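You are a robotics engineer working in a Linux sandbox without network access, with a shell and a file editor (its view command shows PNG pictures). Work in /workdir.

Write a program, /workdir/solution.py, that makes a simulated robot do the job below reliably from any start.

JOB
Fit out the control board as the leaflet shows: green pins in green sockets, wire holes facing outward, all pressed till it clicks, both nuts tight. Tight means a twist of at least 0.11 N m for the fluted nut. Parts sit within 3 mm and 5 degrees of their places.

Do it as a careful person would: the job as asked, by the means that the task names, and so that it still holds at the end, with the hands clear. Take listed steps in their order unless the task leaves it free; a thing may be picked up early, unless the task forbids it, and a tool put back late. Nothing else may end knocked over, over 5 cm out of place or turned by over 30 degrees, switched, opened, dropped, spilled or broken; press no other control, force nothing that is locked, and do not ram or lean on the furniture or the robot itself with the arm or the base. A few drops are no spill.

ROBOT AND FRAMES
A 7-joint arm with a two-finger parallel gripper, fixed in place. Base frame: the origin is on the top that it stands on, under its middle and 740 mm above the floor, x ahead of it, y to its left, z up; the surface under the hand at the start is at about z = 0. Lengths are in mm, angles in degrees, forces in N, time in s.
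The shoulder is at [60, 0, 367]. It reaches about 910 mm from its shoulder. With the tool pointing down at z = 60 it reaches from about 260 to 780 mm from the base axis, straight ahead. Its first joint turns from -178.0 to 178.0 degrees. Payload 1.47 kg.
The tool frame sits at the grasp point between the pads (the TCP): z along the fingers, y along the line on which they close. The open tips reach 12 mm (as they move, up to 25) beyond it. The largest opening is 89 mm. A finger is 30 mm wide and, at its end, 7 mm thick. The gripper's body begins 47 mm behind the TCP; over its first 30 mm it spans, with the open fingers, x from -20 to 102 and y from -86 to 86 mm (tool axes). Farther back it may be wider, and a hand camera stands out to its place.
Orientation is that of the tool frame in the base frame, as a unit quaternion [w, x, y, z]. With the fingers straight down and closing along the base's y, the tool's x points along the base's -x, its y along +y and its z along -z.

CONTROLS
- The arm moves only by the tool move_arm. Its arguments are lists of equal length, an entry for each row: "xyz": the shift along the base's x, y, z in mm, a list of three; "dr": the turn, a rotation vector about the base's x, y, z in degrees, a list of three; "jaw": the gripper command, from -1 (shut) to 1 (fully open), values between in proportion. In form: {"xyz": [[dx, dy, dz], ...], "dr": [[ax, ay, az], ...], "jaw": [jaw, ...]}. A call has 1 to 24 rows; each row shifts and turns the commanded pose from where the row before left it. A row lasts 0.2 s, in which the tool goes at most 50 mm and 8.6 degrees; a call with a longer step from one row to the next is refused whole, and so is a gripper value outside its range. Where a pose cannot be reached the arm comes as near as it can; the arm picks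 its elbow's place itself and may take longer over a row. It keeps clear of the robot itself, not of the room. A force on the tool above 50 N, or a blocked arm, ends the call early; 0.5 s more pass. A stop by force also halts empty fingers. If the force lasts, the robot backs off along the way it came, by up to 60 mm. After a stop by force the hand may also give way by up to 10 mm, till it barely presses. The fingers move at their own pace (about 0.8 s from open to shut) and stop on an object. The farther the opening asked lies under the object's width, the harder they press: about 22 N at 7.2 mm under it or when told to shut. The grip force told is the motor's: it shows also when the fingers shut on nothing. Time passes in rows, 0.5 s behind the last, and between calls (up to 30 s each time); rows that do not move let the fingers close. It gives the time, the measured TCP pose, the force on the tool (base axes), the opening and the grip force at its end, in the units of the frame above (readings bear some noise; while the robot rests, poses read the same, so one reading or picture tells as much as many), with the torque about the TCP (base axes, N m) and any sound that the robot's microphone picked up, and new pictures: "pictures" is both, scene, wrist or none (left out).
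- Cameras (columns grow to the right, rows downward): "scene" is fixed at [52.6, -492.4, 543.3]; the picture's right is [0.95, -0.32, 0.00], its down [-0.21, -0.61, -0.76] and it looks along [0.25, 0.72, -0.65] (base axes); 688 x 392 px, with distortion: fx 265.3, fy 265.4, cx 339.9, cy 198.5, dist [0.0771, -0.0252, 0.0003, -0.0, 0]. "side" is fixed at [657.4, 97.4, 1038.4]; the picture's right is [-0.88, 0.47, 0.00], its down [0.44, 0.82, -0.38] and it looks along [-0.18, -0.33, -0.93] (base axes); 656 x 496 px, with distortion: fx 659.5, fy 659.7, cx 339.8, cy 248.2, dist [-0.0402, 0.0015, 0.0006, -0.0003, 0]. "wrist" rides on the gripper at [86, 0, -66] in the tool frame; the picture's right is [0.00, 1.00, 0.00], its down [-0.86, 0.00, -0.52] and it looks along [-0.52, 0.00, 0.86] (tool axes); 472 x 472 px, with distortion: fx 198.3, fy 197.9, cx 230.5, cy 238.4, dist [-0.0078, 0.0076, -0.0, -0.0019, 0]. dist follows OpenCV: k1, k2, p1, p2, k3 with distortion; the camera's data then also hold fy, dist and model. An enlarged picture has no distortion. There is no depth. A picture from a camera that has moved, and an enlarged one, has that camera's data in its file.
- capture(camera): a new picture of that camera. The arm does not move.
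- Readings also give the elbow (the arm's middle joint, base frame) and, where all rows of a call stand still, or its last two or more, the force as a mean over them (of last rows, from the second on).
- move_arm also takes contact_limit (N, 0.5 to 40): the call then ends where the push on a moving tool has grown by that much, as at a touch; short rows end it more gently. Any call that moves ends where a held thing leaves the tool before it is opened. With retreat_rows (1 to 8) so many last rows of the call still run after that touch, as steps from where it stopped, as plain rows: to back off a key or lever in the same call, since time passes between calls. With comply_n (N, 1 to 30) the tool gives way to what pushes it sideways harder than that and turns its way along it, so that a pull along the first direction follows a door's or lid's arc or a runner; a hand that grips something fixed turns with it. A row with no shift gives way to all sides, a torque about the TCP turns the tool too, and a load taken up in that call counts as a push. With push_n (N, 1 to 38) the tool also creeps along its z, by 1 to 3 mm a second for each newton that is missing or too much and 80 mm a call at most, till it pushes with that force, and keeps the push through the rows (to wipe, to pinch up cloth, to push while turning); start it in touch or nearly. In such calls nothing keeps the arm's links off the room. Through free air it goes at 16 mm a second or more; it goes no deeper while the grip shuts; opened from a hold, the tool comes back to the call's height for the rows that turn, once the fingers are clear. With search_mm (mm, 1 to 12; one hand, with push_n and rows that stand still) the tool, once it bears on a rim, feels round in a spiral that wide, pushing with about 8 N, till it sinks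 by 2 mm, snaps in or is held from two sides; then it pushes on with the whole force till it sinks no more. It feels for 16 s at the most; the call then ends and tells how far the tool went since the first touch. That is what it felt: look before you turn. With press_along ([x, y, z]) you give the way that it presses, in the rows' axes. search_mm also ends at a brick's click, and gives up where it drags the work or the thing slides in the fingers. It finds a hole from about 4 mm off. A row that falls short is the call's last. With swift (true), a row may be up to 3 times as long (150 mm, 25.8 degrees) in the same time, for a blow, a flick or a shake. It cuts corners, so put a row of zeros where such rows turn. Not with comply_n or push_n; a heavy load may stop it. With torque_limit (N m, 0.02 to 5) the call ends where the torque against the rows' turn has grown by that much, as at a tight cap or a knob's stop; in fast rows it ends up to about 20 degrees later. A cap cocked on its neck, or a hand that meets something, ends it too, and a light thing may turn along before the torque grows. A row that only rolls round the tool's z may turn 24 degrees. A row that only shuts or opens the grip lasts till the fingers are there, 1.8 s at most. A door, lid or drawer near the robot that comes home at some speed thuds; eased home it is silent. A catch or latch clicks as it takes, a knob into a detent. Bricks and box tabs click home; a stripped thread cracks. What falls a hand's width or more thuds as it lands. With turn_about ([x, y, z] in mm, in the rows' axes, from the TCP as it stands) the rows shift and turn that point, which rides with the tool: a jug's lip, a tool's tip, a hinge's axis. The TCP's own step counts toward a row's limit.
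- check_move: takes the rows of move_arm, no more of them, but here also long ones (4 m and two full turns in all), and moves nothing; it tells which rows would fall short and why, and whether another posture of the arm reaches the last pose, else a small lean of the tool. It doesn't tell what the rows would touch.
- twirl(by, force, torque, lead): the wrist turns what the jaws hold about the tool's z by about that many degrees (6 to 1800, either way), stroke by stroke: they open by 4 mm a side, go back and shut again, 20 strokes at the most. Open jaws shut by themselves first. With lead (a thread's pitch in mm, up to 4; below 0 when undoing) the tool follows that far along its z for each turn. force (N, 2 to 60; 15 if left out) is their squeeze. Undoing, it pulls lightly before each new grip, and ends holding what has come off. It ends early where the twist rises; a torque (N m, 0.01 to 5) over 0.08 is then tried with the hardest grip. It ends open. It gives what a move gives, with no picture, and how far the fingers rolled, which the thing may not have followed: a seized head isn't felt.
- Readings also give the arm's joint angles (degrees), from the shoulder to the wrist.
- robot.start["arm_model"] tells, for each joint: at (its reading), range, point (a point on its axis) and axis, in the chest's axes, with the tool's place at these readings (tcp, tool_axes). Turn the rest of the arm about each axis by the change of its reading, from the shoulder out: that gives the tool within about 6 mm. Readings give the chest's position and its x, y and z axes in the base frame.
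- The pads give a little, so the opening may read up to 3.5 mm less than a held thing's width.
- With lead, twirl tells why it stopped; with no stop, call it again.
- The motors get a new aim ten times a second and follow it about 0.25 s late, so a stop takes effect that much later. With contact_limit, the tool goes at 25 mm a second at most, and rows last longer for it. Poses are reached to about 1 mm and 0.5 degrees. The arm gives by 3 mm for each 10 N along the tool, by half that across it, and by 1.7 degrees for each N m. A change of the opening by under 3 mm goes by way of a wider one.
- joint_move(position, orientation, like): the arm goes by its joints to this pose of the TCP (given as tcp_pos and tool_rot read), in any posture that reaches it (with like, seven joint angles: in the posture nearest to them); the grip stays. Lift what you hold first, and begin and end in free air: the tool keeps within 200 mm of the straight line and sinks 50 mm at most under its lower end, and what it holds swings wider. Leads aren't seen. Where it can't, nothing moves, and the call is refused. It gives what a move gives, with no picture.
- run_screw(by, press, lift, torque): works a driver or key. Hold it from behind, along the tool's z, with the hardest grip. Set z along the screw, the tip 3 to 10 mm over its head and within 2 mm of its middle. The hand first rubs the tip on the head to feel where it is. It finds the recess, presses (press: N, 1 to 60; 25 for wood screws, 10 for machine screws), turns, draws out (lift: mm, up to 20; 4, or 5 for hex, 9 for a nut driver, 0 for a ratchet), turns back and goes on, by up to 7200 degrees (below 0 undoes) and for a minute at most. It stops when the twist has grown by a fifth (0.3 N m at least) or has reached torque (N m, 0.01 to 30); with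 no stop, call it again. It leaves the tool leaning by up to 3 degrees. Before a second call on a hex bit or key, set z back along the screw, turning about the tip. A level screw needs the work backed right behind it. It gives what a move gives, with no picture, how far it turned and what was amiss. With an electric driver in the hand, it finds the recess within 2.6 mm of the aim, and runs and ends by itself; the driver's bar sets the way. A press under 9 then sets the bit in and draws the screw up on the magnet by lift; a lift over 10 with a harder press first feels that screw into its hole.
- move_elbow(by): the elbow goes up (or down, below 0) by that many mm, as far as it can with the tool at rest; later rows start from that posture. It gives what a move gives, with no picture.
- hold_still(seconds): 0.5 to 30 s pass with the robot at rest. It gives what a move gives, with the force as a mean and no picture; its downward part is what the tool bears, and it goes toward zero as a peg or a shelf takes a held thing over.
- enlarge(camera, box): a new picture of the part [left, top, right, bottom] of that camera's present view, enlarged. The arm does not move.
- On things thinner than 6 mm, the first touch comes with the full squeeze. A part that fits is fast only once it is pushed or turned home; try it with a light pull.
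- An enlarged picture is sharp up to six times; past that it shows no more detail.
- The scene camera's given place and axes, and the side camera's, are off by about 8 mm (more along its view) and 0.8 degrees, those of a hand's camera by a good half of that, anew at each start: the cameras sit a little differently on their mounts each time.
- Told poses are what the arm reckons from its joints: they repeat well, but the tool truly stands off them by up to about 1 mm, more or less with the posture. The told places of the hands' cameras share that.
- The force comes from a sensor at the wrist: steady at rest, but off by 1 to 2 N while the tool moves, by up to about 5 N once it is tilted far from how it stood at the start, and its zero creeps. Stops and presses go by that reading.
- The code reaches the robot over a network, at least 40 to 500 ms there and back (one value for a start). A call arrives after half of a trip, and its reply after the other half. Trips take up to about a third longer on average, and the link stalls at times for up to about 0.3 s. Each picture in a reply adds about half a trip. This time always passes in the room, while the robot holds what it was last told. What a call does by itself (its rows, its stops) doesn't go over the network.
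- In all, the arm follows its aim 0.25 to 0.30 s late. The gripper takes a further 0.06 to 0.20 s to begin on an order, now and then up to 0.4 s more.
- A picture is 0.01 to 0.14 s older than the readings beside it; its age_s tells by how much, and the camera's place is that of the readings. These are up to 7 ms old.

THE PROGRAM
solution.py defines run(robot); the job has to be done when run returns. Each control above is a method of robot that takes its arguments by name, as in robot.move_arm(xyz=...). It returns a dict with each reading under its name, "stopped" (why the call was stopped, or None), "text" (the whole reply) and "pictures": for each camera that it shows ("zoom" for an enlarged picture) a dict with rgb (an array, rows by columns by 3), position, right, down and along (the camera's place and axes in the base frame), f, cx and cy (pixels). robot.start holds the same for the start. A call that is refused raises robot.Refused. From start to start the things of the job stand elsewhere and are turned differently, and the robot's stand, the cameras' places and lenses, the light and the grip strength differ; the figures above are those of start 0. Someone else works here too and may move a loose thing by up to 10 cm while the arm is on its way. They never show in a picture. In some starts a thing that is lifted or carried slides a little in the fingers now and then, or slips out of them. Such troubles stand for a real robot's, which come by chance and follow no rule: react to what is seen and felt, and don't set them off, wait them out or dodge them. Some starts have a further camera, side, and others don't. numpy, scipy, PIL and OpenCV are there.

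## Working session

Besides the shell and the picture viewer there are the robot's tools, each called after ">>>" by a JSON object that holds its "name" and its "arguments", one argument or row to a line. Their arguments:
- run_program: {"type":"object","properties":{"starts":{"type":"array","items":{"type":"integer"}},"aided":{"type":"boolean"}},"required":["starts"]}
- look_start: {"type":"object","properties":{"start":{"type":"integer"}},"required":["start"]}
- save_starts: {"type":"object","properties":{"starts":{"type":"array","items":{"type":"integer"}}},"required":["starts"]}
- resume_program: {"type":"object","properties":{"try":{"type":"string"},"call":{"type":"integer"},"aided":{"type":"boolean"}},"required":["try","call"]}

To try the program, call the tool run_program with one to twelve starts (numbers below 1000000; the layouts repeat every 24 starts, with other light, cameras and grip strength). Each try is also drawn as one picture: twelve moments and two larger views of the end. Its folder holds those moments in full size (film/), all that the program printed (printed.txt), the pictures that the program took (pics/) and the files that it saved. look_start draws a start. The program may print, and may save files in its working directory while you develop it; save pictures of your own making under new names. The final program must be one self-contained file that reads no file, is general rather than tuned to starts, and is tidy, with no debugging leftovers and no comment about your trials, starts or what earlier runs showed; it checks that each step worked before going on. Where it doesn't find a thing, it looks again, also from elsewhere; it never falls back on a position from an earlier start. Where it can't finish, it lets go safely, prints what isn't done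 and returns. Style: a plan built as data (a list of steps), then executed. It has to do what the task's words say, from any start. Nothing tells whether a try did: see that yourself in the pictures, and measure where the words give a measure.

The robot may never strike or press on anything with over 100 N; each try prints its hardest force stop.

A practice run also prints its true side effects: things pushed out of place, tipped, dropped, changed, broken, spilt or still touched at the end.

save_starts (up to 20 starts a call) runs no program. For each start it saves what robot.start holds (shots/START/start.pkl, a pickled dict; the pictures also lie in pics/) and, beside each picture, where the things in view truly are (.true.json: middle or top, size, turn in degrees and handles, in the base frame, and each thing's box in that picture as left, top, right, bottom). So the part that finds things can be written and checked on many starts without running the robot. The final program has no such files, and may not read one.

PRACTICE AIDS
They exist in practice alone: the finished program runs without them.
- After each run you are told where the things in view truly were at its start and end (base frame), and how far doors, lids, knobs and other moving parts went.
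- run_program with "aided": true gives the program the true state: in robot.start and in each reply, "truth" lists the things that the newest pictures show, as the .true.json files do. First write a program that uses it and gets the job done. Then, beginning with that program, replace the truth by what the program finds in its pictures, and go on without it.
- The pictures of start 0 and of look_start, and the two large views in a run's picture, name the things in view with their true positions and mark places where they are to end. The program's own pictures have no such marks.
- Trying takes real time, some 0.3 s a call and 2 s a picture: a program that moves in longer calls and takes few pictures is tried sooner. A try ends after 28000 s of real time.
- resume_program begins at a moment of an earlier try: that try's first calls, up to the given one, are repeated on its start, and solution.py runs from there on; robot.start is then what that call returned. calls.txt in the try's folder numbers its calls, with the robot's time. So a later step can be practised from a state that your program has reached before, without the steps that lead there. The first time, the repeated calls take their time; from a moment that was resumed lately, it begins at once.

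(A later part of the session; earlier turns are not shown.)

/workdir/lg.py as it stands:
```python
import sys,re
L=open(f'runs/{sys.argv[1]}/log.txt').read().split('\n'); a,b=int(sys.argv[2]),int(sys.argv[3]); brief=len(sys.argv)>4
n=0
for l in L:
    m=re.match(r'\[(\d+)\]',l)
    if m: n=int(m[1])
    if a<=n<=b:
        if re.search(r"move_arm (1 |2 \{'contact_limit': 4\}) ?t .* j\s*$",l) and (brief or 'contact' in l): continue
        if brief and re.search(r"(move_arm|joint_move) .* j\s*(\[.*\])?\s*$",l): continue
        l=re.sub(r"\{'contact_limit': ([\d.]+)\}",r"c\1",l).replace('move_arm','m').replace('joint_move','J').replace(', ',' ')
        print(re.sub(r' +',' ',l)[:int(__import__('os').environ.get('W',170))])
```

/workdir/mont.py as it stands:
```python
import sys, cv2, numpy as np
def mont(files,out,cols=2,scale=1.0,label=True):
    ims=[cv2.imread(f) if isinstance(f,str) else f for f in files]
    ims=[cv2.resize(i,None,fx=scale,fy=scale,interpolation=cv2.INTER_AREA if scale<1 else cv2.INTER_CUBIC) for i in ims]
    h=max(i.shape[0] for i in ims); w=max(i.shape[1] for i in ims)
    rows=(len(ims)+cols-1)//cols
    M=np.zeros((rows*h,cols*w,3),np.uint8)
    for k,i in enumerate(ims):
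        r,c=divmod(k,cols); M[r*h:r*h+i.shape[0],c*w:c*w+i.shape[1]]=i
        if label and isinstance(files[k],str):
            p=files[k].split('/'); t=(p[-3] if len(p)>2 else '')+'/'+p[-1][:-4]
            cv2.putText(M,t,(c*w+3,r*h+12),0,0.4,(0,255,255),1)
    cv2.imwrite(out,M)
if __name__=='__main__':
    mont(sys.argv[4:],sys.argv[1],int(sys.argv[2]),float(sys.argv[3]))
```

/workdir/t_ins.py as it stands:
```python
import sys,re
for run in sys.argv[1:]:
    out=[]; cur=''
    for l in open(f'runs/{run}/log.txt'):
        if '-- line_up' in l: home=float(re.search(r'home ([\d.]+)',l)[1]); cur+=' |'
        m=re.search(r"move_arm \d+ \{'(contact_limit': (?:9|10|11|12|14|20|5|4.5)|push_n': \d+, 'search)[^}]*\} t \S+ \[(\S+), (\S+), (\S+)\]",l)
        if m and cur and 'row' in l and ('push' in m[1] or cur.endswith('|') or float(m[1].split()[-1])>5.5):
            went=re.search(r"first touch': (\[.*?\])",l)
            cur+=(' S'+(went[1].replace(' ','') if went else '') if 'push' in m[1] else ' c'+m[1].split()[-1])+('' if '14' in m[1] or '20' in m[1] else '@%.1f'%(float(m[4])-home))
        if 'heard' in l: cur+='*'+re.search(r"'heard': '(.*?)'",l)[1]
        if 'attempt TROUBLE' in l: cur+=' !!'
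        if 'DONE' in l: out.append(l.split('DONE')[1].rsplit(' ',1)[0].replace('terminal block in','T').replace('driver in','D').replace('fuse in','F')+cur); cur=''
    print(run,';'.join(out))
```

```bash
cd /workdir && cat src/h_room.py
```

```text
# ---------------------------------------------------------------- what stands on the bench, and ways past it

LIFT, DRAW_BACK = 20.0, 70.0
LEAST_AREA = 11


def is_within(body, pose, points, margin):
    local = apply(inv(pose), points)
    return ((local > body.low - margin) & (local < body.high + margin)).all(1)


class Thing:
    """A loose part and its pose.

    askew: it rests on something unforeseen, so that its pose is only roughly known.
    tries: how often it has been tried to make it fast there. has_clicked: it was heard to click there.
    """

    def __init__(self, kind, pose, askew=False, has_clicked=False):
        self.kind, self.pose, self.askew, self.tries, self.has_clicked = kind, pose, askew, 0, has_clicked

    def middle(self):
        return apply(self.pose, self.kind.body.middle)


class Room:
    """All that is known to take up space: the board, the parts, tall furniture and low clutter."""

    def __init__(self, kinematics):
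        self.kinematics, self.board, self.loose, self.fitted = kinematics, None, [], []
        self.clutter, self.bare = np.zeros((0, 3)), np.zeros((0, 3))
        self.set_tall(np.zeros((0, 3)))

    def set_tall(self, points):
        column = [apply(turn(z=a), [55, 0, z]) + self.kinematics.foot for a in range(0, 360, 20) for z in range(120, 440, 20)]
        self.tall = np.r_[points, column]
        self.tall_tree = KDTree(self.tall)

    def is_over_board(self, point, margin):
        return is_within(BOARD, self.board, [point * [1, 1, 0]], margin)[0]

    def is_on_board(self, thing):
        return self.is_over_board(thing.middle(), 3)

    def move_board(self, pose):
        for thing in filter(self.is_on_board, self.loose):
            thing.pose = pose @ inv(self.board) @ thing.pose
        self.board = pose

    def board_scene(self):
        return [] if self.board is None else [(BOARD, self.board)] + [(step.kind.body, self.board @ step.seat) for step in self.fitted]

    def scene(self, without=None):
        return self.board_scene() + [(thing.kind.body, thing.pose) for thing in self.loose if thing is not without]

    def obstacles(self, without=None):
        fixed = [with_margin(apply(pose, body.outline), 0.8) for body, pose in self.board_scene()]
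        loose = [with_margin(apply(t.pose, t.kind.body.outline), 2.5) for t in self.loose if t is not without]
        return np.concatenate(fixed + loose + [with_margin(self.clutter, 1.5), with_margin(self.tall, 11)])

    def spare_spots(self, without=None):
        """A few roomy places within easy reach, where a part can be set down."""
        reach = norm((self.bare - self.kinematics.foot)[:, :2], axis=1)
        places = self.bare[(reach > 380) & (reach < 590)]
        if not len(places):
            return []
        space = KDTree(self.obstacles(without)[:, :2]).query(places[:, :2])[0]
        merit = np.minimum(space, 90) - 0.05 * norm(places - self.board[:3, 3], axis=1)
        spots = []
        for k in np.argsort(-merit):
            if space[k] > 35 and len(spots) < 3 and all(norm(places[k] - spot) > 70 for spot in spots):
                spots.append(places[k] * [1, 1, 0])
        return spots

    def perches(self, kind):
        """The tops of the fitted terminal blocks, if this kind of part is laid on them."""
        return [self.board @ step.seat @ shift(z=step.kind.body.high[2] - BENCH_TOP) for step in self.fitted
                if kind.perches and step.kind in (GREEN_TERMINAL, ORANGE_TERMINAL)]

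    def is_in_view(self, place, tool):
        return self.tall_tree.query(np.linspace(place, apply(tool, CAMERA_PLACE), 25))[0].min() > 13

    def clearance(self, joints):
        """By how many mm the arm's links keep farther off the bench, tall things and its own column than they must."""
        points = self.kinematics.forward(joints)[1]
        links = np.concatenate([np.linspace(points[a], points[b], 8) for a, b in ((3, 4), (5, 6))])
        wrist = points[4] - self.kinematics.foot
        return min(links[:, 2].min() - 75, self.tall_tree.query(links)[0].min() - 68, max(norm(wrist[:2]) - 185, wrist[2] - 450))

    def posture(self, *tools, spare=0.0):
        """Joint angles for the last pose, if the arm reaches all of them in turn and stays clear."""
        joints = None
        for tool in tools:
            joints = self.kinematics.solve(tool) if joints is None else self.kinematics.refine(tool, joints)
            if joints is None or self.clearance(joints) < spare:
                return None
        return joints

    def way_is_clear(self, start, end, boxes, points, extra):
        """Whether hand and arm stay clear while the joints turn evenly; midway by an extra margin."""
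        ends = np.array([self.kinematics.forward(joints)[0][:3, 3] for joints in (start, end)])
        least = min(self.clearance(start), 0) - 2
        for joints in np.linspace(start, end, int(np.abs(end - start).max() / 3) + 3)[1:-1]:
            tool = self.kinematics.forward(joints)[0]
            margin = min(extra, 0.2 * norm(ends - tool[:3, 3], axis=1).min()) - 0.5
            if room_ahead(tool, boxes, points + [0, 0, 0, margin], 15, np.zeros(1))[0] < 0 or self.clearance(joints) < least:
                return False
        return True


def hover_over(tool):
    return shift(z=LIFT) @ tool @ shift(z=-DRAW_BACK)


def is_like(tool, others):
    return any(norm((tool - other)[:3, 3]) < 25 and np.trace(tool[:3, :3].T @ other[:3, :3]) > 2.9 for other in others)


class Stand:
    """A pose that a part has or is to have, with the cost of each grip that is possible there.

    rest: its pose once it is let go there. onward: for a stand on the way, tells whether the part gets on from there.
    """

    def __init__(self, kind, pose, rest, lean, room, points, onward):
        self.kind, self.pose, self.rest, self.points, self.onward, self.rooms = kind, pose, rest, points, onward, {}
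        self.floor = min(apply(rest, kind.body.points)[:, 2].min(), room.board[2, 3] + PCB_TOP) + 0.6
        self.way = tuple(pose[2].round(1))
        tools = pose @ np.array([grip.tool for grip in kind.grips])
        leans = np.degrees(np.arccos(np.clip(-tools[:, 2, 2], -1, 1)))
        across = turn(z=heading(pose[:3, 3] - room.kinematics.foot) - 90)[:3, 0]
        costs = 0.6 * (leans / 30) ** 2 + 0.15 * (1 + tools[:, :3, 1] @ across)
        self.costs = {k: costs[k] for k in np.flatnonzero((leans < lean + 4) & (np.abs(tools[:, 2, 1]) < 0.33))}

    def floor_room(self, k):
        return room_ahead(self.pose @ self.kind.grips[k].tool, self.kind.grips[k].boxes, self.points[:0], self.floor)

    def is_cramped(self, tool, boxes):
        """Whether the fingers would pass close beside something."""
        return room_ahead(self.pose @ tool, boxes, self.points + [0, 0, 0, 1.2], 0, np.zeros(1))[0] < -3.5

    def room(self, k):
        if k not in self.rooms:
            grip = self.kind.grips[k]
            self.rooms[k] = room_ahead(self.pose @ grip.tool, grip.boxes, self.points, self.floor, behind=DRAW_BACK)
        return self.rooms[k]


# Carrying a part from where it is to a goal, or with no goal to a spare spot: the tool's pose in the part's frame,
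# the width that is pinched, and the opening on the way in.
Carry = namedtuple("Carry", "cost tool width opening goal")


def firmest_hold(grip, room):
    """The step along x and the depth at which the pads hold most of the face, and that area."""
    pad_end = np.maximum(room, -40) + tip_reach(grip.width) - 1.4
    inside = np.minimum(15 - np.abs(grip.face[:, :1] - SIDE_STEPS), pad_end - grip.face[:, 1:])
    areas = np.clip(inside + 0.5, 0, 1).sum(0)
    best = (areas * (1 - 0.004 * np.abs(SIDE_STEPS))).argmax()
    return grip.tool @ shift(SIDE_STEPS[best], 0, room[best]), areas[best]


def rough_pinches(outline, frame):
    """Pinches that close along a frame's y on opposite spots of any shape: how well each holds, the tool's pose and the width."""
    x, y, z = apply(inv(frame), outline).T
    for side, depth in product((0, -7, 7, -11, 11, -14, 14, -17, 17), z.min() + np.array([3, 4.5, 6, 8, 10, 13])):
        inside = np.minimum(15 - np.abs(x - side), depth - z)
        touched = y[inside > -1]
        if len(touched) and np.ptp(touched) > 4:
            low, high = touched.min(), touched.max()
            spots = [np.c_[x, z, inside][(inside > 1.5) & (np.abs(y - end) < 0.8)] for end in (low, high)]
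            if all(map(len, spots)):
                gaps = np.max([a.min(0) - b.max(0) for a, b in (spots, spots[::-1])], axis=0)
                skew = norm(np.maximum(gaps[:2], 0)) / (high - low)
                hold = min(np.sqrt(min(len(spot), 8)) / 2 + min(spot[:, 2].max(), 6) / 3 - norm(spot[:, :2].mean(0)) / 15 for spot in spots)
                if skew < 0.3:
                    yield hold - 4 * skew, frame @ shift(side, (low + high) / 2, depth - tip_reach(high - low)), high - low


class Planner:
    """Chooses how to take a part to its seat: in one go, or setting it down on the way.

    firm: the mm² that the pads are to hold at the seat. shunned: poses of the tool that are not to be used.
    """

    def __init__(self, room, thing, seat, firm, shunned):
        self.room, self.kind, self.firm, self.shunned = room, thing.kind, firm, shunned
        self.points, self.spots, self.stages = room.obstacles(thing), room.spare_spots(thing), {}
        self.start = self.stand(thing.pose)
        self.seats = [self.stand(room.board @ seat @ alike, self.kind.lean) for alike in self.kind.symmetries]

    def stand(self, pose, lean=70, onward=None, rest=None):
        return Stand(self.kind, pose, pose if rest is None else rest, lean, self.room, self.points, onward)

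    def best_carry(self, start, goals, least):
        pairs = sorted((cost + goal.costs[k], n, k) for n, goal in enumerate(goals) for k, cost in start.costs.items() if k in goal.costs)
        best, limit, hopeless = None, np.inf, set()
        for cost, n, k in pairs:
            grip, goal = self.kind.grips[k], goals[n]
            if cost + 25 / len(grip.face) >= limit or k in hopeless or (k, goal.way) in hopeless:
                continue
            room = np.minimum(grip.room, start.room(k))
            if firmest_hold(grip, np.minimum(room, goal.floor_room(k)))[1] < least:
                hopeless.add((k, goal.way))
                continue
            tool, area = firmest_hold(grip, np.minimum(room, goal.room(k)))
            if area < least:
                continue
            cost += 25 / area + 0.6 * goal.is_cramped(tool, grip.boxes)
            if cost >= limit:
                continue
            if not self.works(start, tool):
                hopeless.add(k)
            elif self.works(goal, tool) and (goal.onward is None or goal.onward()):
                best, limit = Carry(cost, tool, grip.width, grip.width + FINGER_PLAY, goal), cost - 0.1
        return best

    def works(self, stand, grip):
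        tool, middle = stand.pose @ grip, apply(stand.pose, self.kind.body.middle)
        return (not is_like(tool, self.shunned) and all(self.room.is_in_view(middle, pose) for pose in (tool, hover_over(tool)))
                and self.room.posture(shift(z=-3) @ tool, hover_over(tool), spare=7) is not None)

    def stage(self, level):
        """Stands on the terminal blocks (level 0), or at the spare spots in one way of lying each: at rest, and tipped.

        Each tells whether the part gets on from there by way of lower levels.
        """
        if level not in self.stages:
            rest, (plain, tipped) = self.kind.rests[max(level - 1, 0)], self.stages.setdefault(level, ([], []))
            tips = list(tipped_poses(self.kind.body, rest)) if level else []
            for place, yaw in product([shift(*spot) for spot in self.spots] if level else self.room.perches(self.kind),
                                      range(0, 360, 30 if level else 180)):
                place = place @ turn(z=yaw)
                onward = cache(lambda n=len(plain): self.next_carry(plain[n], level) is not None)
                plain.append(self.stand(place @ rest, onward=onward))
                tipped += [self.stand(place @ tip, onward=onward, rest=place @ rest) for tip in tips]
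        return self.stages[level]

    def next_carry(self, start, levels):
        carry = self.best_carry(start, self.seats, self.firm)
        for level, tier in product(range(levels), (0, 1)):
            carry = carry or self.best_carry(start, self.stage(level)[tier], LEAST_AREA)
        return carry

    def first_carry(self):
        down = self.start.pose[2, :3]
        gaps = [min(angle_between(down, alike[:3, :3] @ rest[2, :3]) for alike in self.kind.symmetries) for rest in self.kind.rests]
        return self.next_carry(self.start, int(np.argmin(gaps)) + 2)

    def rough_carry(self):
        """Any pinch that is good enough to move the part to a spare spot, however it lies."""
        pose, body, pinches = self.start.pose, self.kind.body, []
        centre, outline = apply(pose, body.weight), apply(pose, body.outline)
        ground = relief(self.room.board_scene(), centre - 50, centre + 50, 2.5).reshape(-1, 3)
        near = np.r_[self.points[norm(self.points[:, :3] - centre, axis=1) < 60], with_margin(ground, 0.3)]
        for yaw, roll, lean in product(range(0, 180, 10), (0, -12, 12, -25, 25), range(-60, 61, 15)):
            frame = shift(*centre) @ turn(z=yaw) @ turn(x=roll) @ turn(y=lean) @ TOOL_DOWN
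            pinches += [((lean / 50) ** 2 + abs(roll) / 50 - hold, tool, width) for hold, tool, width in rough_pinches(outline, frame)]
        pinches.sort(key=lambda pinch: pinch[0])
        for play, (cost, tool, width) in product((FINGER_PLAY - 1, 3.5), pinches):
            boxes = hand_boxes(width, width + play)
            if room_ahead(tool, boxes[:6], near, 0, np.zeros(1), DRAW_BACK)[0] >= 0:
                for turned in sorted((tool, tool @ turn(z=180)), key=lambda turned: turned[:3, 0] @ (centre - self.room.kinematics.foot)):
                    if room_ahead(turned, boxes, self.points, 0, np.zeros(1), DRAW_BACK)[0] >= 0 and self.works(self.start, inv(pose) @ turned):
                        return Carry(cost, inv(pose) @ turned, width, width + play, None)
        return None
```

```bash
cd /workdir && cat src/i_scout.py
```

```text
# ---------------------------------------------------------------- looking round

DOWNWARD, OUTWARD, FAR_OUT = 0, 25, 45


def stereo_points(first, second, hand):
    """Points in space, and their colours, from two views taken side by side."""
    baseline = second.camera[:3, 3] - first.camera[:3, 3]
    right = baseline / norm(baseline)
    down = np.cross(first.camera[:3, 2] + second.camera[:3, 2], right)
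    axes = np.c_[right, down / norm(down), np.cross(right, down / norm(down))]
    span, (width, height) = 128, first.size
    rays = np.dstack([*((np.mgrid[-span:width, 0:height].T - first.size / 2) / first.f).transpose(2, 0, 1), np.ones((height, width + span))]) @ axes.T
    images, masks = [], []
    for view in (first, second):
        pixels = view.project(view.camera[:3, 3] + 500 * rays)
        images.append(np.clip(view.sample(pixels) * 120, 0, 255).astype(np.uint8))
        masks.append(view.shows(pixels, 4) & ~view.lookup(hand, pixels))
    matcher = cv2.StereoSGBM_create(0, span, 5, 600, 2400, 1, 0, 15, 150, 1, cv2.STEREO_SGBM_MODE_HH)
    disparity = matcher.compute(*images) / 16
    rows, columns = np.nonzero((disparity > 8) & masks[0])
    both = masks[1][rows, np.maximum(columns - disparity[rows, columns].astype(int), 0)]
    rows, columns = rows[both], columns[both]
    points = first.camera[:3, 3] + rays[rows, columns] * first.f * norm(baseline) / disparity[rows, columns, None]
    return points, images[0][rows, columns] / 120 - 0.05


def solid_part(points, cell=10.0):
    """The cells that many points fall in and that hang together in large lumps."""
    cells, counts = np.unique(np.rint(points / cell).astype(int), axis=0, return_counts=True)
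    cells = cells[counts >= 3]
    grid = np.zeros(np.ptp(cells, axis=0) + 1, bool)
    index = tuple((cells - cells.min(0)).T)
    grid[index] = True
    lumps = ndimage.label(grid, np.ones((3, 3, 3)))[0][index]
    return cells[np.bincount(lumps)[lumps] > 40] * cell


def unseen_walls(points, views):
    """What reaches up to the rim of all pictures is taken to go on upward."""
    above = points + 50 * UP
    feet = points[~np.any([view.shows(view.project(above)) for view in views], axis=0)]
    walls = (feet[:, None] + np.arange(0, 700, 10)[:, None] * UP).reshape(-1, 3)
    return thinned(walls[walls[:, 2] < 700], 18)


def blobs(view, mask, least, most, height):
    """Place and area of the patches of a mask whose area in mm² is within bounds; large ones first."""
    closed = cv2.morphologyEx(mask.astype(np.uint8), cv2.MORPH_CLOSE, np.ones((3, 3)))
    _, _, stats, centres = cv2.connectedComponentsWithStats(closed)
    places = view.on_level(centres, height)[1:]
    areas = stats[1:, cv2.CC_STAT_AREA] * (view.depth(places) / view.f) ** 2
    return [(places[k], areas[k]) for k in np.argsort(-areas) if least < areas[k] < most]


def stands_free(spot, area, view, bare):
    return view.lookup(bare, view.project(ring(spot, 0.75 * np.sqrt(area) + 9))).mean() > 0.3


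def silhouette(scene, view, margin=0):
    """The pixels that the bodies of a scene may cover."""
    mask = np.zeros(view.size[::-1], np.uint8)
    for body, pose in scene:
        if view.depth(apply(pose, body.points)).min() > 20:
            cv2.fillConvexPoly(mask, cv2.convexHull(view.project(apply(pose, body.points)).astype(np.int32)), 1)
    return cv2.dilate(mask, np.ones((2 * margin + 1,) * 2)) > 0


class Scout:
    """Moves the hand about, maps the bench and finds the board and the parts."""

    def __init__(self, arm, eye, room):
        self.arm, self.eye, self.room, self.pairs, self.tiles, self.level = arm, eye, room, {}, {}, None
        self.bearing = heading(arm.pose[:3, 3] - arm.kinematics.foot)

    def station(self, bearing, lean):
        place = shift(*self.arm.kinematics.foot) @ turn(z=bearing) @ shift(450 if lean else 370, 0, 345)
        return place @ turn(z=180) @ turn(y=lean) @ TOOL_DOWN

    def viewpoint(self, target, yaw, lean, distance):
        tool = turn(z=yaw) @ turn(y=lean) @ TOOL_DOWN
        return shift(*(target - apply(tool @ self.eye.mount, [0, 0, distance]))) @ tool

    def stations(self):
        return [(self.bearing + a, OUTWARD) for a in (-50, -25, 0, 25, 50)] + [(self.bearing + a, DOWNWARD) for a in (45, 15, -15, -45)]

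    def way_to(self, goal, joints, load):
        """Poses and postures that lead to a goal, over higher ground where the direct way is not clear; or None."""
        arm, room = self.arm, self.room
        boxes, points = hand_boxes(arm.opening, arm.opening), room.obstacles()
        boxes = boxes if load is None else np.r_[boxes, [[load.min(0), load.max(0)]]]
        raised = [shift(z=np.clip(260 - pose[2, 3], 0, 110)) @ pose for pose in (arm.pose, goal)]
        up, down = [(pose, arm.kinematics.refine(pose, near)) for pose, near in zip(raised, (arm.joints, joints))]
        high = [(pose, room.posture(pose)) for pose in (self.station(self.bearing, DOWNWARD) @ shift(z=60), self.station(self.bearing, DOWNWARD))]
        detours = [[], [up], [down], [up, down]] + [way for top in high for way in ([top], [up, top], [top, down], [up, top, down])]
        for extra, detour in product((22, 6), detours):
            legs = detour + [(goal, joints)]
            postures = [arm.joints] + [posture for _, posture in legs]
            if all(p is not None for p in postures) and all(room.way_is_clear(a, b, boxes, points, extra) for a, b in zip(postures, postures[1:])):
                return legs
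        return None

    def travel(self, goal, joints=None, load=None):
        """Takes the hand to a pose in free air; where it is hemmed in, it first feels its way upward."""
        arm, joints = self.arm, self.room.posture(goal) if joints is None else joints
        if joints is None:
            raise Trouble("the hand can't get there")
        legs = self.way_to(goal, joints, load)
        if legs is None and arm.pose[2, 3] < 250:
            arm.move(shift(z=100) @ arm.pose, pace=5, contact_limit=8)
            legs = self.way_to(goal, joints, load)
        if legs is None:
            raise Trouble("no clear way was found")
        for pose, posture in legs:
            arm.swing(posture, pose)

    def visit(self, goal):
        """Takes the empty hand to a pose from which to look; False if there is no room or no way."""
        if room_ahead(goal, hand_boxes(FULL_OPENING, FULL_OPENING), self.room.obstacles() + [0, 0, 0, 20], 0, np.zeros(1))[0] < 0:
            return False
        try:
            self.travel(goal)
        except Trouble:
            return False
        return True

    def take_pair(self, bearing, lean):
        views = [self.eye.whole_view() for aside in (-3.5, 3.5) if self.visit(self.station(bearing + aside, lean))]
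        if len(views) == 2:
            self.pairs[bearing, lean] = views, self.eye.hand_mask(views[1]), self.eye.error
        return len(views) == 2

    def map_tall_things(self):
        found = []
        for views, hand, error in self.pairs.values():
            found.append(stereo_points(*[view.moved(inv(error) @ self.eye.error) for view in views], hand)[0])
        points = np.concatenate(found)
        self.level = solid_part(points[np.abs(points[:, 2]) < 10] * [1, 1, 0])
        points = points[(points[:, 2] > 28) & (norm(points - self.arm.kinematics.foot, axis=1) < 1050)]
        for body, pose in self.room.scene():
            points = points[~is_within(body, pose, points, 22)]
        points = solid_part(points)
        far = points[norm((points - self.arm.kinematics.foot)[:, :2], axis=1) > 350]
        self.room.set_tall(np.r_[points, unseen_walls(far, [views[0] for views, _, _ in self.pairs.values()])])

    def learn_bench_colour(self, views, hand):
        points, colours = stereo_points(*views, hand)
        level = colours[np.abs(points[:, 2]) < 22]
        if len(level) > 5000:
            self.eye.bench = np.median(level, axis=0) * views[0].bench
        return len(level) > 5000

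    def spot_board(self, sag):
        view = self.eye.whole_view()
        for place, _ in blobs(view, colour_evidence(view.image)[..., COLOUR_NAMES.index("pcb")] > 0.3, 2500, 30000, PCB_TOP):
            sighting = search(BOARD, [np.eye(4)], self.eye.look(place, 165), place, 70, sag=sag)
            if sighting.quality > 0.45 and sighting.agreement > 0.4:
                return sighting.pose
        return None

    def find_board(self):
        for aside in (0, 30, -30, 60, -60, 90, -90, 15, -15, 45, -45):
            place = (self.bearing + aside, OUTWARD)
            if self.take_pair(*place) and self.learn_bench_colour(*self.pairs[place][:2]):
                self.room.board = self.spot_board(8)
                if self.room.board is not None:
                    return
        raise Trouble("the control board was not found")

    def calibrate(self):
        """Measures how the camera sits on the hand, from the board seen from several sides and from the fingers."""
        arm, eye, room = self.arm, self.eye, self.room
        flat = levelled(room.board, BOARD_LEVEL)
        target, sightings = apply(flat, [0, -15, PCB_TOP]), []

        def add(body, pose, view, leeway, slack, known):
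            sighting = sight(body, pose, view, leeway, slack=slack)
            fit = fit_pose(body, sighting.pose, view, leeway, reaches=(4, 3))
            if fit.quality > (0.58 if known is None else 0.42):
                sightings.append((view.camera @ inv(eye.error), view.camera, body, fit, known))
                eye.error, room.board = solve_mount(sightings, flat)

        for yaw, lean in ((180, 25), (215, 0), (260, 0), (300, 0), (180, 0), (140, 0), (100, 0), (60, 0)):
            tool = self.viewpoint(target, self.bearing + yaw, lean, 300)
            if self.visit(tool):
                add(BOARD, room.board, eye.look(target, 105), [8, 8, 8, 1, 1, 1.5], 12 if len(sightings) < 3 else 5, None)
        if len(sightings) < 3:
            raise Trouble("the board was not seen clearly from enough sides")
        self.travel(self.station(self.bearing + 15, OUTWARD))
        for opening in (45, 30, 18):
            arm.grip(opening)
            add(fingers_body(arm.opening), arm.pose, eye.look(apply(arm.pose, [8, 0, 10]), opening / 2 + 20), [2, 2, 2, 0.3, 0.3, 0.3], 2.5, arm.pose)
        arm.grip(FULL_OPENING)

    def station_view(self, bearing, lean):
        """A picture of the bench from a station, or None if the hand can't get there."""
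        if not self.visit(self.station(bearing, lean)):
            return None
        return self.eye.enlarge(self.eye.width * np.array([0.5, 0.29 if lean else 0.38]), self.eye.width / 4)

    def bare_mask(self, view):
        return ~self.eye.hand_mask(view) & (colour_evidence(view.image)[..., 1:].max(-1) < 0.25)

    def is_known(self, kind, spot):
        return any(is_within(t.kind.body, t.pose, [spot], 4)[0] for t in self.room.loose if t.kind is not BRACKET or kind is BRACKET)

    def hunt(self, wanted, place, any_rest):
        """Takes a closer look at each patch of a wanted colour that shows from a station, and strikes off the parts found."""
        view = self.station_view(*place)
        if view is None:
            return
        evidence, bare = colour_evidence(view.image), self.bare_mask(view)
        hidden = self.eye.hand_mask(view) | silhouette(self.room.board_scene(), view)
        for kind in list(dict.fromkeys(wanted)):
            body, mask = kind.body, (evidence[..., kind.colours].max(-1) > 0.3) & ~hidden
            for spot, area in blobs(view, mask, 0.15 * body.radius ** 2, 4 * body.radius ** 2, body.middle[2] / 2):
                if kind in wanted and not self.is_known(kind, spot) and stands_free(spot, area, view, bare):
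                    close = self.eye.look(spot, 1.4 * body.radius + 10)
                    others = [(fingers_body(self.arm.opening), self.arm.pose)] + self.room.scene()
                    sighting = search(body, kind.rests if any_rest else kind.rests[:1], close, spot, 0.5 * body.radius + 5, others)
                    if sighting.is_convincing():
                        self.room.loose.append(Thing(kind, sighting.pose))
                        wanted.remove(kind)
        self.tiles[place] = view, bare

    def map_clutter(self):
        """Sorts the bench into bare places and those where something unknown lies."""
        grid = np.mgrid[-900:900:3.0, -900:900:3.0, 3:4].reshape(3, -1).T + self.arm.kinematics.foot
        seen, bare = np.zeros((2, len(grid)), bool)
        for view, mask in self.tiles.values():
            pixels = view.project(grid)
            shown = view.shows(pixels) & (view.depth(grid) > 50)
            seen[shown] |= ~view.lookup(silhouette(self.room.scene(), view, 3), pixels[shown])
            bare[shown] |= view.lookup(mask, pixels[shown])
        unknown = (seen & ~bare).reshape(600, 600)
        unknown = ndimage.binary_opening(unknown, np.ones((2, 2))) & ~ndimage.binary_erosion(unknown, iterations=5)
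        unknown, bare = grid[unknown.ravel()], thinned(grid[bare], 15)
        for body, pose in self.room.scene():
            unknown = unknown[~is_within(body, pose, unknown, 6)]
        self.room.clutter = thinned(unknown, 4) + 7 * UP
        tree = KDTree(self.level)
        self.room.bare = bare[np.all([tree.query(bare + offset)[0] < 20 for offset in ring(0, 45)[::3]], axis=0)]

    def look_down_on(self, place, radius, distance=340):
        """A picture from well above a place, or None if the hand can't get there."""
        bearing = heading(place - self.arm.kinematics.foot)
        for lean, yaw in product((15, 35), (180, 220, 140, 260, 100)):
            if self.visit(self.viewpoint(place, bearing + yaw, lean, distance)):
                self.arm.grip(FULL_OPENING)
                return self.eye.look(place, radius)
        return None

    def follow_board(self):
        """Makes sure of the board's place, and looks round for it if it has been moved."""
        room, known = self.room, self.room.board
        view = self.look_down_on(apply(known, [0, -15, PCB_TOP]), 125)
        if view:
            sighting = sight_board(known, view, [5, 5, 0.3, 0.15, 0.15, 3], room.scene()[1:], 10)
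            if sighting.quality > 0.55 and sighting.agreement > 0.4:
                return room.move_board(sighting.pose)
        for place in sorted(self.stations(), key=lambda place: abs(place[0] - self.bearing)):
            pose = self.spot_board(0.5) if self.visit(self.station(*place)) else None
            if pose is not None:
                return room.move_board(pose)
        raise Trouble("the control board was not found again")

    def leads(self, kind, view):
        """The places of patches of the kind's colour that nothing known explains, on the bench or on the board."""
        body, scene, bare, spots = kind.body, self.room.scene(), self.bare_mask(view), []
        mask = (colour_evidence(painted_over(view, scene).image)[..., kind.colours].max(-1) > 0.3) & ~self.eye.hand_mask(view)
        for spot, area in blobs(view, mask, 0.15 * body.radius ** 2, 4 * body.radius ** 2, 0):
            depth = min(cast(scene, view, view.project([spot]))[0][0], view.depth(spot))
            spot += (view.camera[:3, 3] - spot) * (1 - (depth - 6) / view.depth(spot))
            on_bench = (norm(self.room.bare - spot, axis=1) < 70).any() and stands_free(spot, area, view, bare)
            if (on_bench or self.room.is_over_board(spot, 10)) and not self.is_known(kind, spot):
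                spots.append(spot)
        return spots[:4]

    def examine(self, kind, spot):
        """Looks from close by whether a part lies at a spot, in whatever way; True if it does."""
        body, room = kind.body, self.room
        radius, within = 1.4 * body.radius + 10, 0.5 * body.radius + 5
        view = self.look_down_on(spot, radius, 150 + radius) or self.look_down_on(spot, radius)
        if view is None:
            return False
        scene = [(fingers_body(self.arm.opening), self.arm.pose)] + room.scene()
        best = flat = search(body, kind.rests, view, spot, within, scene)
        on_board = room.is_over_board(apply(flat.pose, body.middle), 3)
        if on_board or room.is_over_board(spot, body.radius) or 0.4 < flat.merit() < 0.7:
            askew = search_askew(body, view, spot, within, scene)
            best = askew if on_board or askew.merit() > flat.merit() + 0.1 else flat
        thing = Thing(kind, best.pose, askew=best is not flat)
        if not best.is_convincing() or self.is_known(kind, thing.middle()):
            return False
        room.loose.append(thing)
        return True

    def seek(self, kind, near, aside=0):
        """Looks again for a part: round a place, on the board, then from every station; True if it is found."""
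        def views():
            yield self.look_down_on(near, 170)
            yield self.look_down_on(self.room.board[:3, 3], 130, 240)
            for bearing, lean in sorted(self.stations(), key=lambda place: norm(self.station(*place)[:2, 3] - near[:2])):
                yield self.station_view(bearing + aside, lean)

        examined = []
        for view in filter(None, views()):
            for spot in self.leads(kind, view):
                if all(norm(spot - other) > 15 for other in examined):
                    examined.append(spot)
                    if self.examine(kind, spot):
                        return True
        return False

    def survey(self, kinds):
        self.arm.move(shift(z=max(0.0, 380 - self.arm.pose[2, 3])) @ self.arm.pose)
        self.find_board()
        self.bearing = heading(self.room.board[:3, 3] - self.arm.kinematics.foot)
        for place in [(self.bearing + a, FAR_OUT) for a in (35, 0, -35)] + self.stations():
            self.take_pair(*place)
        self.map_tall_things()
        self.calibrate()
        self.map_tall_things()
        wanted = list(kinds)
        for place in self.stations():
            self.hunt(wanted, place, False)
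        for place in self.stations():
            if wanted:
                self.hunt(wanted, (place[0] + 12, place[1]), True)
        self.map_tall_things()
        self.map_clutter()
```

```bash
cd /workdir && python3 t_ins.py 021_start5 021_start7 022_start10 022_start11 022_start8 022_start9 028_start0 028_start1 028_start2 028_start3 029_start26 029_start28 029_start30 029_start32 | python3 -c "
import sys
for l in sys.stdin:
    p=l.strip().replace('*snap','*').replace(' | ','|').split(';'); print(';'.join(x[:100] for x in p if ' F 1' not in x[:6] and 'nut' not in x and 'spacer' not in x and 'brack' not in x)[4:])
"; W=150 python3 lg.py 029_start32 236 268
```

```text
start5  D X|c9@-0.4*; D Y|c9@5.2 S[0.7,0.7,-5.8]@-1.0|c9@-0.5*; D Z|c9@-0.6*; D E0|c9@-0.5*; D E1|c9@-0.4*; T IN|c9@0.7 c14*; T BED|c9@0.2 c14*; T HOT|c9@0.5 c14*; radio module|c9@2.9|c9@3.6*; fan|c9@-0.3*
start7  D X !!|c9@0.0*; D Y|c9@0.9*; D Z !!|c9@0.7*; D E0|c9@0.1*; D E1|c9@-0.1*; T IN !!|c9@1.5 c14*; T BED|c9@1.6 c14*; T HOT|c9@1.7 c14*; radio module|c9@4.3 S[0.1,2.2,-2.6]@1.5*; fan|c9@-0.1*
start10  D X|c9@6.0 S[-0.3,0.5,-3.7]@-0.2*; D Y|c9@1.0*; D Z|c9@-0.2*; D E0|c9@6.0 S[-1.0,3.0,-5.2]@-0.1**pop c14*; D Z; D E0; D E1|c9@0.7*; T IN|c9@1.9 c14*; T BED|c9@1.6 c14*; T HOT|c9@1.7 c14*; radio module|c9@4.9 S[-2.8,-2.9,-3.0]@1.6 c14*; fan|c9@0.4*
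start11  D X|c9@0.3*; D Y|c9@0.3*; D Z|c9@4.5 S[-0.6,-0.5,-4.4]@0.4**pop c14*; D Y; D Z; D E0 !!|c9@0.6*; D E1|c9@0.5*; T IN|c9@2.9 c14*; T BED|c9@2.2 c14*; T HOT|c9@2.5 c14*; radio module|c9@3.8 c14 c20 !! c14*; fan|c9@0.4*
start8  D X|c9@1.4*; D Y|c9@1.5*; D Z|c9@1.3*; D Z|c9@8.0 S[-0.3,1.5,-5.2]@1.9**pop c14 c20 !! c14 c20; D E0*; D E1|c9@1.3*; T IN|c9@9.5 S[-3.9,1.6,-6.3]@2.8 c14*; T BED|c9@8.1 S[-1.0,0.9,-5.0]@3.2 c14*; T HOT|c9@8.4 S[-0.8,0.6,-5.3]@3.2 c14*; radio module|c9@5.5 c14 c20 !! !!|c9@6.0 S[-0.1,1.6,-4.6]@0.9*
start9  D X|c9@0.4*; D Y|c9@0.2*; D Z !!|c9@0.7*; D E0|c9@0.0*; D E1|c9@0.4*; T IN !!|c9@2.1 c14*; T BED|c9@6.5 S[-2.9,-0.2,0.0]@2.7 c14*; T HOT|c9@2.1 c14*; radio module|c9@3.1 c14 c20*; fan|c9@0.3*
start0  D X|c9@0.3*; D Y|c9@0.3*; D Z|c9@-0.2*; D E0|c9@6.1*; D E0|c9@0.6**pop c14 c20 !! c14*; D E0 !!*pop !! c14 c20; D E0|c9@0.3**pop c14 c20 !! c14*; D E0 !!*pop !! c14 c20; D E1|c9@-0.4*; T IN|c9@1.3 c14*; T BED|c9@5.2 c14*; T HOT|c9@1.3 c14*; radio module|c14*; fan|c9@0.3*
start1  D X|c9@0.7*; D Y|c9@0.7*; D Z|c9@0.5*; D E0|c9@0.6*; D E1|c9@0.8*; T IN|c9@1.6 c14*; T BED|c9@2.3 c14*; T HOT|c9@0.7*; radio module|c14*; fan|c9@0.7*
start2  D X !!|c9@0.5*; D Y|c9@0.5*; D Z|c9@0.1*; D E0|c9@0.4*; D E1|c9@0.4*; T IN|c9@2.5 c14*; T BED !!|c9@1.7 c14*; T HOT|c9@7.4 c14*; radio module|c14*
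start3  D X !!|c9@-0.2*; D Y !!|c9@0.6*; D Z|c9@0.4*; D E0|c9@0.0*; D E1|c9@0.4*; T IN|c9@2.1*; T BED|c9@1.4 c14*; T HOT|c9@1.2 c14*; radio module|c14*; fan|c9@0.1*
start26  D X|c9@0.6*; D Y|c9@0.7*; D Z|c9@0.4*; D E0|c9@0.4*; D E1|c9@0.6*; T IN|c9@2.4 c14*; T BED|c9@1.9 c14*; T HOT|c9@0.6*; radio module|c14*; fan|c9@0.5*
start28  D X|c9@0.1*; D Y|c9@6.0|c9@0.3*; D Z|c9@0.1*; D E0|c9@0.0*; D E1|c9@0.0*; T IN|c9@2.0 c14*; T BED|c9@1.4 c14*; T HOT|c9@3.7 c14*; radio module|c14*; fan|c9@-0.3*
start30  D X !!|c9@0.2*; D Y|c9@3.0*pop|c9@2.8*; D X; D Y*; D Z|c9@0.6*; D E0|c9@0.2*; D E1|c9@0.3*; T IN|c9@2.8*; T BED|c9@2.9 c14*; T HOT|c9@1.4 c14*; radio module|c14*; fan|c9@0.3*
start32  D X|c9@0.2*; D Y|c9@0.2|c9@0.8*; D Z|c9@1.0*; D E0|c9@0.5*; D E1|c9@0.3*; T IN|c9@6.3*; T BED !!|c9@1.1*; T HOT|c9@1.5*; radio module !!|| c14*; fan|c9@-0.9*
[236] slide [-0.01 0. 0.13] pitch 0.0 gain 0.025 n 566 0.1s
[236] -- check_hold TRUE axis driver d [ 2.95 0.05 -1.06] yaw 175.0 tilt 0 1s
[237] sight BOARD d [-0.15 0.2 -0.02] [-0.02 0.08 -0.2 ] q 0.54 a 0.76
[238] m 17 c4 t 312.2 [540.7 -293.1 66.9] F [-0.6 -0.2 -0.2] w 14.0 17.9 j 
[239] slide [0.06 0. 0.06] pitch 0.0 gain 0.015 n 566 0.1s
[239] -- check_hold TRUE axis driver d [ 2.34 -0.17 -0.28] yaw 175.0 tilt 0 1s
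[240] sight BOARD d [-0.09 -0.1 -0.01] [0.01 0.02 0. ] q 0.39 a 0.71
[243] -- line_up home 53.8 9s
[244] m 19 c9 t 322.2 [542.5 -294.0 54.0] F [0.4 -0.4 1.1] w 14.0 17.6 j stopped in row 19: TOUCH 
[245] m 1 t 323.3 [542.5 -294.0 54.0] F [-0.1 -0.4 0.9] w 14.0 17.9 j 
[246] slide [0.06 0. 0.06] pitch 0.0 gain 0.025 n 403 0.0s
[246] -- check_hold TRUE axis driver d [ 2.63 -0.26 -0.7 ] yaw 174.0 tilt 0 1s
[247] m 11 c13 t 326.9 [543.7 -294.7 52.3] F [0.3 -0.6 1.2] w 14.0 17.5 j stopped in row 11: the force on the tool passed its limit at 50 N (the readi
[248] m 1 t 328.0 [543.8 -294.7 52.4] F [0.2 -0.6 0.5] w 14.0 17.9 j 
[249] slide [0.06 0. 0.06] pitch 0.0 gain 0.027 n 336 0.0s
[249] -- check_hold TRUE axis driver d [ 2.47 0.19 -0.76] yaw 174.0 tilt 0 1s
[250] m 11 c8 t 331.6 [543.6 -294.3 72.1] F [-0.3 -0.6 -0.2] w 14.0 17.8 j 
[251] slide [0.06 0. 0.06] pitch 0.0 gain 0.009 n 566 0.1s
[251] -- check_hold TRUE axis driver d [ 2.52 -0.05 -0.1 ] yaw 174.0 tilt 0 1s
[252] sight BOARD d [ 0.08 0.02 -0.01] [0. 0.03 0.15] q 0.39 a 0.73
[253] m 3 c4 t 334.7 [541.2 -293.2 66.8] F [-0.1 -0.1 -0.4] w 14.0 17.6 j 
[254] slide [0.06 0. 0.06] pitch 0.0 gain 0.010 n 566 0.1s
[254] -- check_hold TRUE axis driver d [ 3.14 -0.07 -0.48] yaw 174.0 tilt 0 1s
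[255] sight BOARD d [-0.18 0.12 -0.01] [-0. 0.03 -0.02] q 0.41 a 0.72
[260] -- line_up home 53.7 10s
[261] m 20 c9 t 346.2 [539.4 -293.2 54.5] F [-1.0 -1.8 0.3] w 14.0 17.3 j stopped in row 14: TOUCH {'heard': 'snap'} 
[262] m 1 t 347.9 [540.4 -292.4 54.2] F [-0.6 -0.1 -0.2] w 21.3 0.0 j 
[263] m 7 c8 t 350.2 [540.8 -292.9 80.1] F [-0.4 -0.3 -0.4] w 21.3 0.0 j 
[264] m 4 t 351.9 [539.8 -291.7 144.2] F [-0.3 -0.4 -0.3] w 21.3 0.1 j 
[265] sight BOARD d [ 0.28 0.01 -0.01] [-0.01 0.04 -0.02] q 0.51 a 0.81
[266] sight AXIS_DRIVER d [ 0.26 -0.14 -1.21] [ 0.08 -0.84 0.23] q 0.80 a 0.86
[266] -- height_seen -1.2 flip q 0.79/0.63 a 0.86/0.44 TRUE axis driver d [ 1.27 -0.22 -0.32] yaw 174.0 tilt 0 2s
[266] -- attempt DONE driver in Y 53s
[266] -- standing_in False 0s
[266] -- choose driver in Z: at [ 670.04 -360.92 11.48] lean 0/0 w 13.9 cost 0.4 0s
[267] J t 356.1 [669.7 -361.2 126.5] F [-0.4 -0.6 -0.2] w 21.3 0.1 j [-30 66 -2 48 1 67 128] 
[268] m 1 t 357.1 [669.8 -361.1 126.8] F [-0.7 -0.2 -0.5] w 21.3 0.0 j 
```

```bash
cd /workdir && grep -n "^ *24[4-8]\b" -A0 runs/029_start32/calls.txt | cut -c1-700; grep -E "^\[247\]" runs/029_start32/log.txt; cat runs/029_start32/printed.txt; python3 mont.py m.png 3 1 runs/029_start32/v0240_BOARD.jpg runs/029_start32/v0246_slide.jpg runs/029_start32/v0249_slide.jpg; grep -E "sight (BOARD|FING)|survey" runs/029_start32/log.txt | head -24
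```

```text
244:244 322.2 s move_arm
245:245 323.3 s move_arm
246:246 323.6 s enlarge
247:247 326.9 s move_arm
248:248 328.0 s move_arm
[247] move_arm 11 {'contact_limit': 13} t 326.9 [543.7, -294.7, 52.3] F [0.3, -0.6, 1.2] w 14.0 17.5 j  stopped in row 11: the force on the tool passed its limit at 50 N (the readings are from after the stop)  
terminal block in BED: the board is not where it was seen
radio module: the fingers did not close on the radio module as planned
The board is fitted out.
real 1478 s
[84]   sight BOARD d [-0.01 -1.86  0.53] [ 0.45 -0.08 -0.01] q 0.78 a 0.81
[87]   sight BOARD d [ 0.35  0.19 -0.1 ] [ 0.02 -0.1  -0.07] q 0.79 a 0.77
[90]   sight BOARD d [-0.68 -0.39 -0.26] [-0.01  0.17 -0.06] q 0.76 a 0.77
[93]   sight BOARD d [-0.56 -0.47 -0.48] [ 0.11  0.2  -0.02] q 0.76 a 0.81
[96]   sight BOARD d [ 0.38 -0.13  0.32] [ 0.02 -0.05 -0.01] q 0.71 a 0.72
[99]   sight BOARD d [0.02 0.1  0.27] [ 0.11  0.08 -0.  ] q 0.68 a 0.65
[102]   sight BOARD d [0.13 0.25 0.25] [-0.06  0.07  0.05] q 0.74 a 0.80
[105]   sight BOARD d [-0.32 -0.06 -0.07] [-0.08 -0.01  0.03] q 0.77 a 0.83
[109]   sight FINGERS d [0.22 0.62 0.63] [ 0.07  0.02 -0.09] q 0.54 a 0.76
[111]   sight FINGERS d [1.   1.15 0.15] [-0.01  0.06  0.06] q 0.62 a 0.75
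[113]   sight FINGERS d [1.14 1.18 0.54] [-0.06  0.04  0.19] q 0.75 a 0.79
[192] -- survey 17 parts, err [-1.48 -0.5   3.35  0.44  0.88 -0.17] 183s
[208]   sight BOARD d [-0.33 -1.04 -0.01] [-0.02  0.1   0.24] q 0.54 a 0.82
[211]   sight BOARD d [-0.38 -0.1  -0.01] [0.   0.05 0.19] q 0.44 a 0.74
[219]   sight BOARD d [ 0.37  0.27 -0.01] [-0.02  0.07 -0.18] q 0.53 a 0.83
[237]   sight BOARD d [-0.15  0.2  -0.02] [-0.02  0.08 -0.2 ] q 0.54 a 0.76
[240]   sight BOARD d [-0.09 -0.1  -0.01] [0.01 0.02 0.  ] q 0.39 a 0.71
[252]   sight BOARD d [ 0.08  0.02 -0.01] [0.   0.03 0.15] q 0.39 a 0.73
[255]   sight BOARD d [-0.18  0.12 -0.01] [-0.    0.03 -0.02] q 0.41 a 0.72
[265]   sight BOARD d [ 0.28  0.01 -0.01] [-0.01  0.04 -0.02] q 0.51 a 0.81
[283]   sight BOARD d [ 0.16  0.2  -0.02] [-0.02  0.05 -0.11] q 0.53 a 0.79
[286]   sight BOARD d [-0.33 -0.23 -0.01] [-0.02  0.01 -0.18] q 0.40 a 0.74
[296]   sight BOARD d [ 0.36  0.27 -0.01] [-0.02  0.03  0.21] q 0.53 a 0.81
[314]   sight BOARD d [-0.26  0.18 -0.01] [-0.01  0.   -0.05] q 0.54 a 0.81
```

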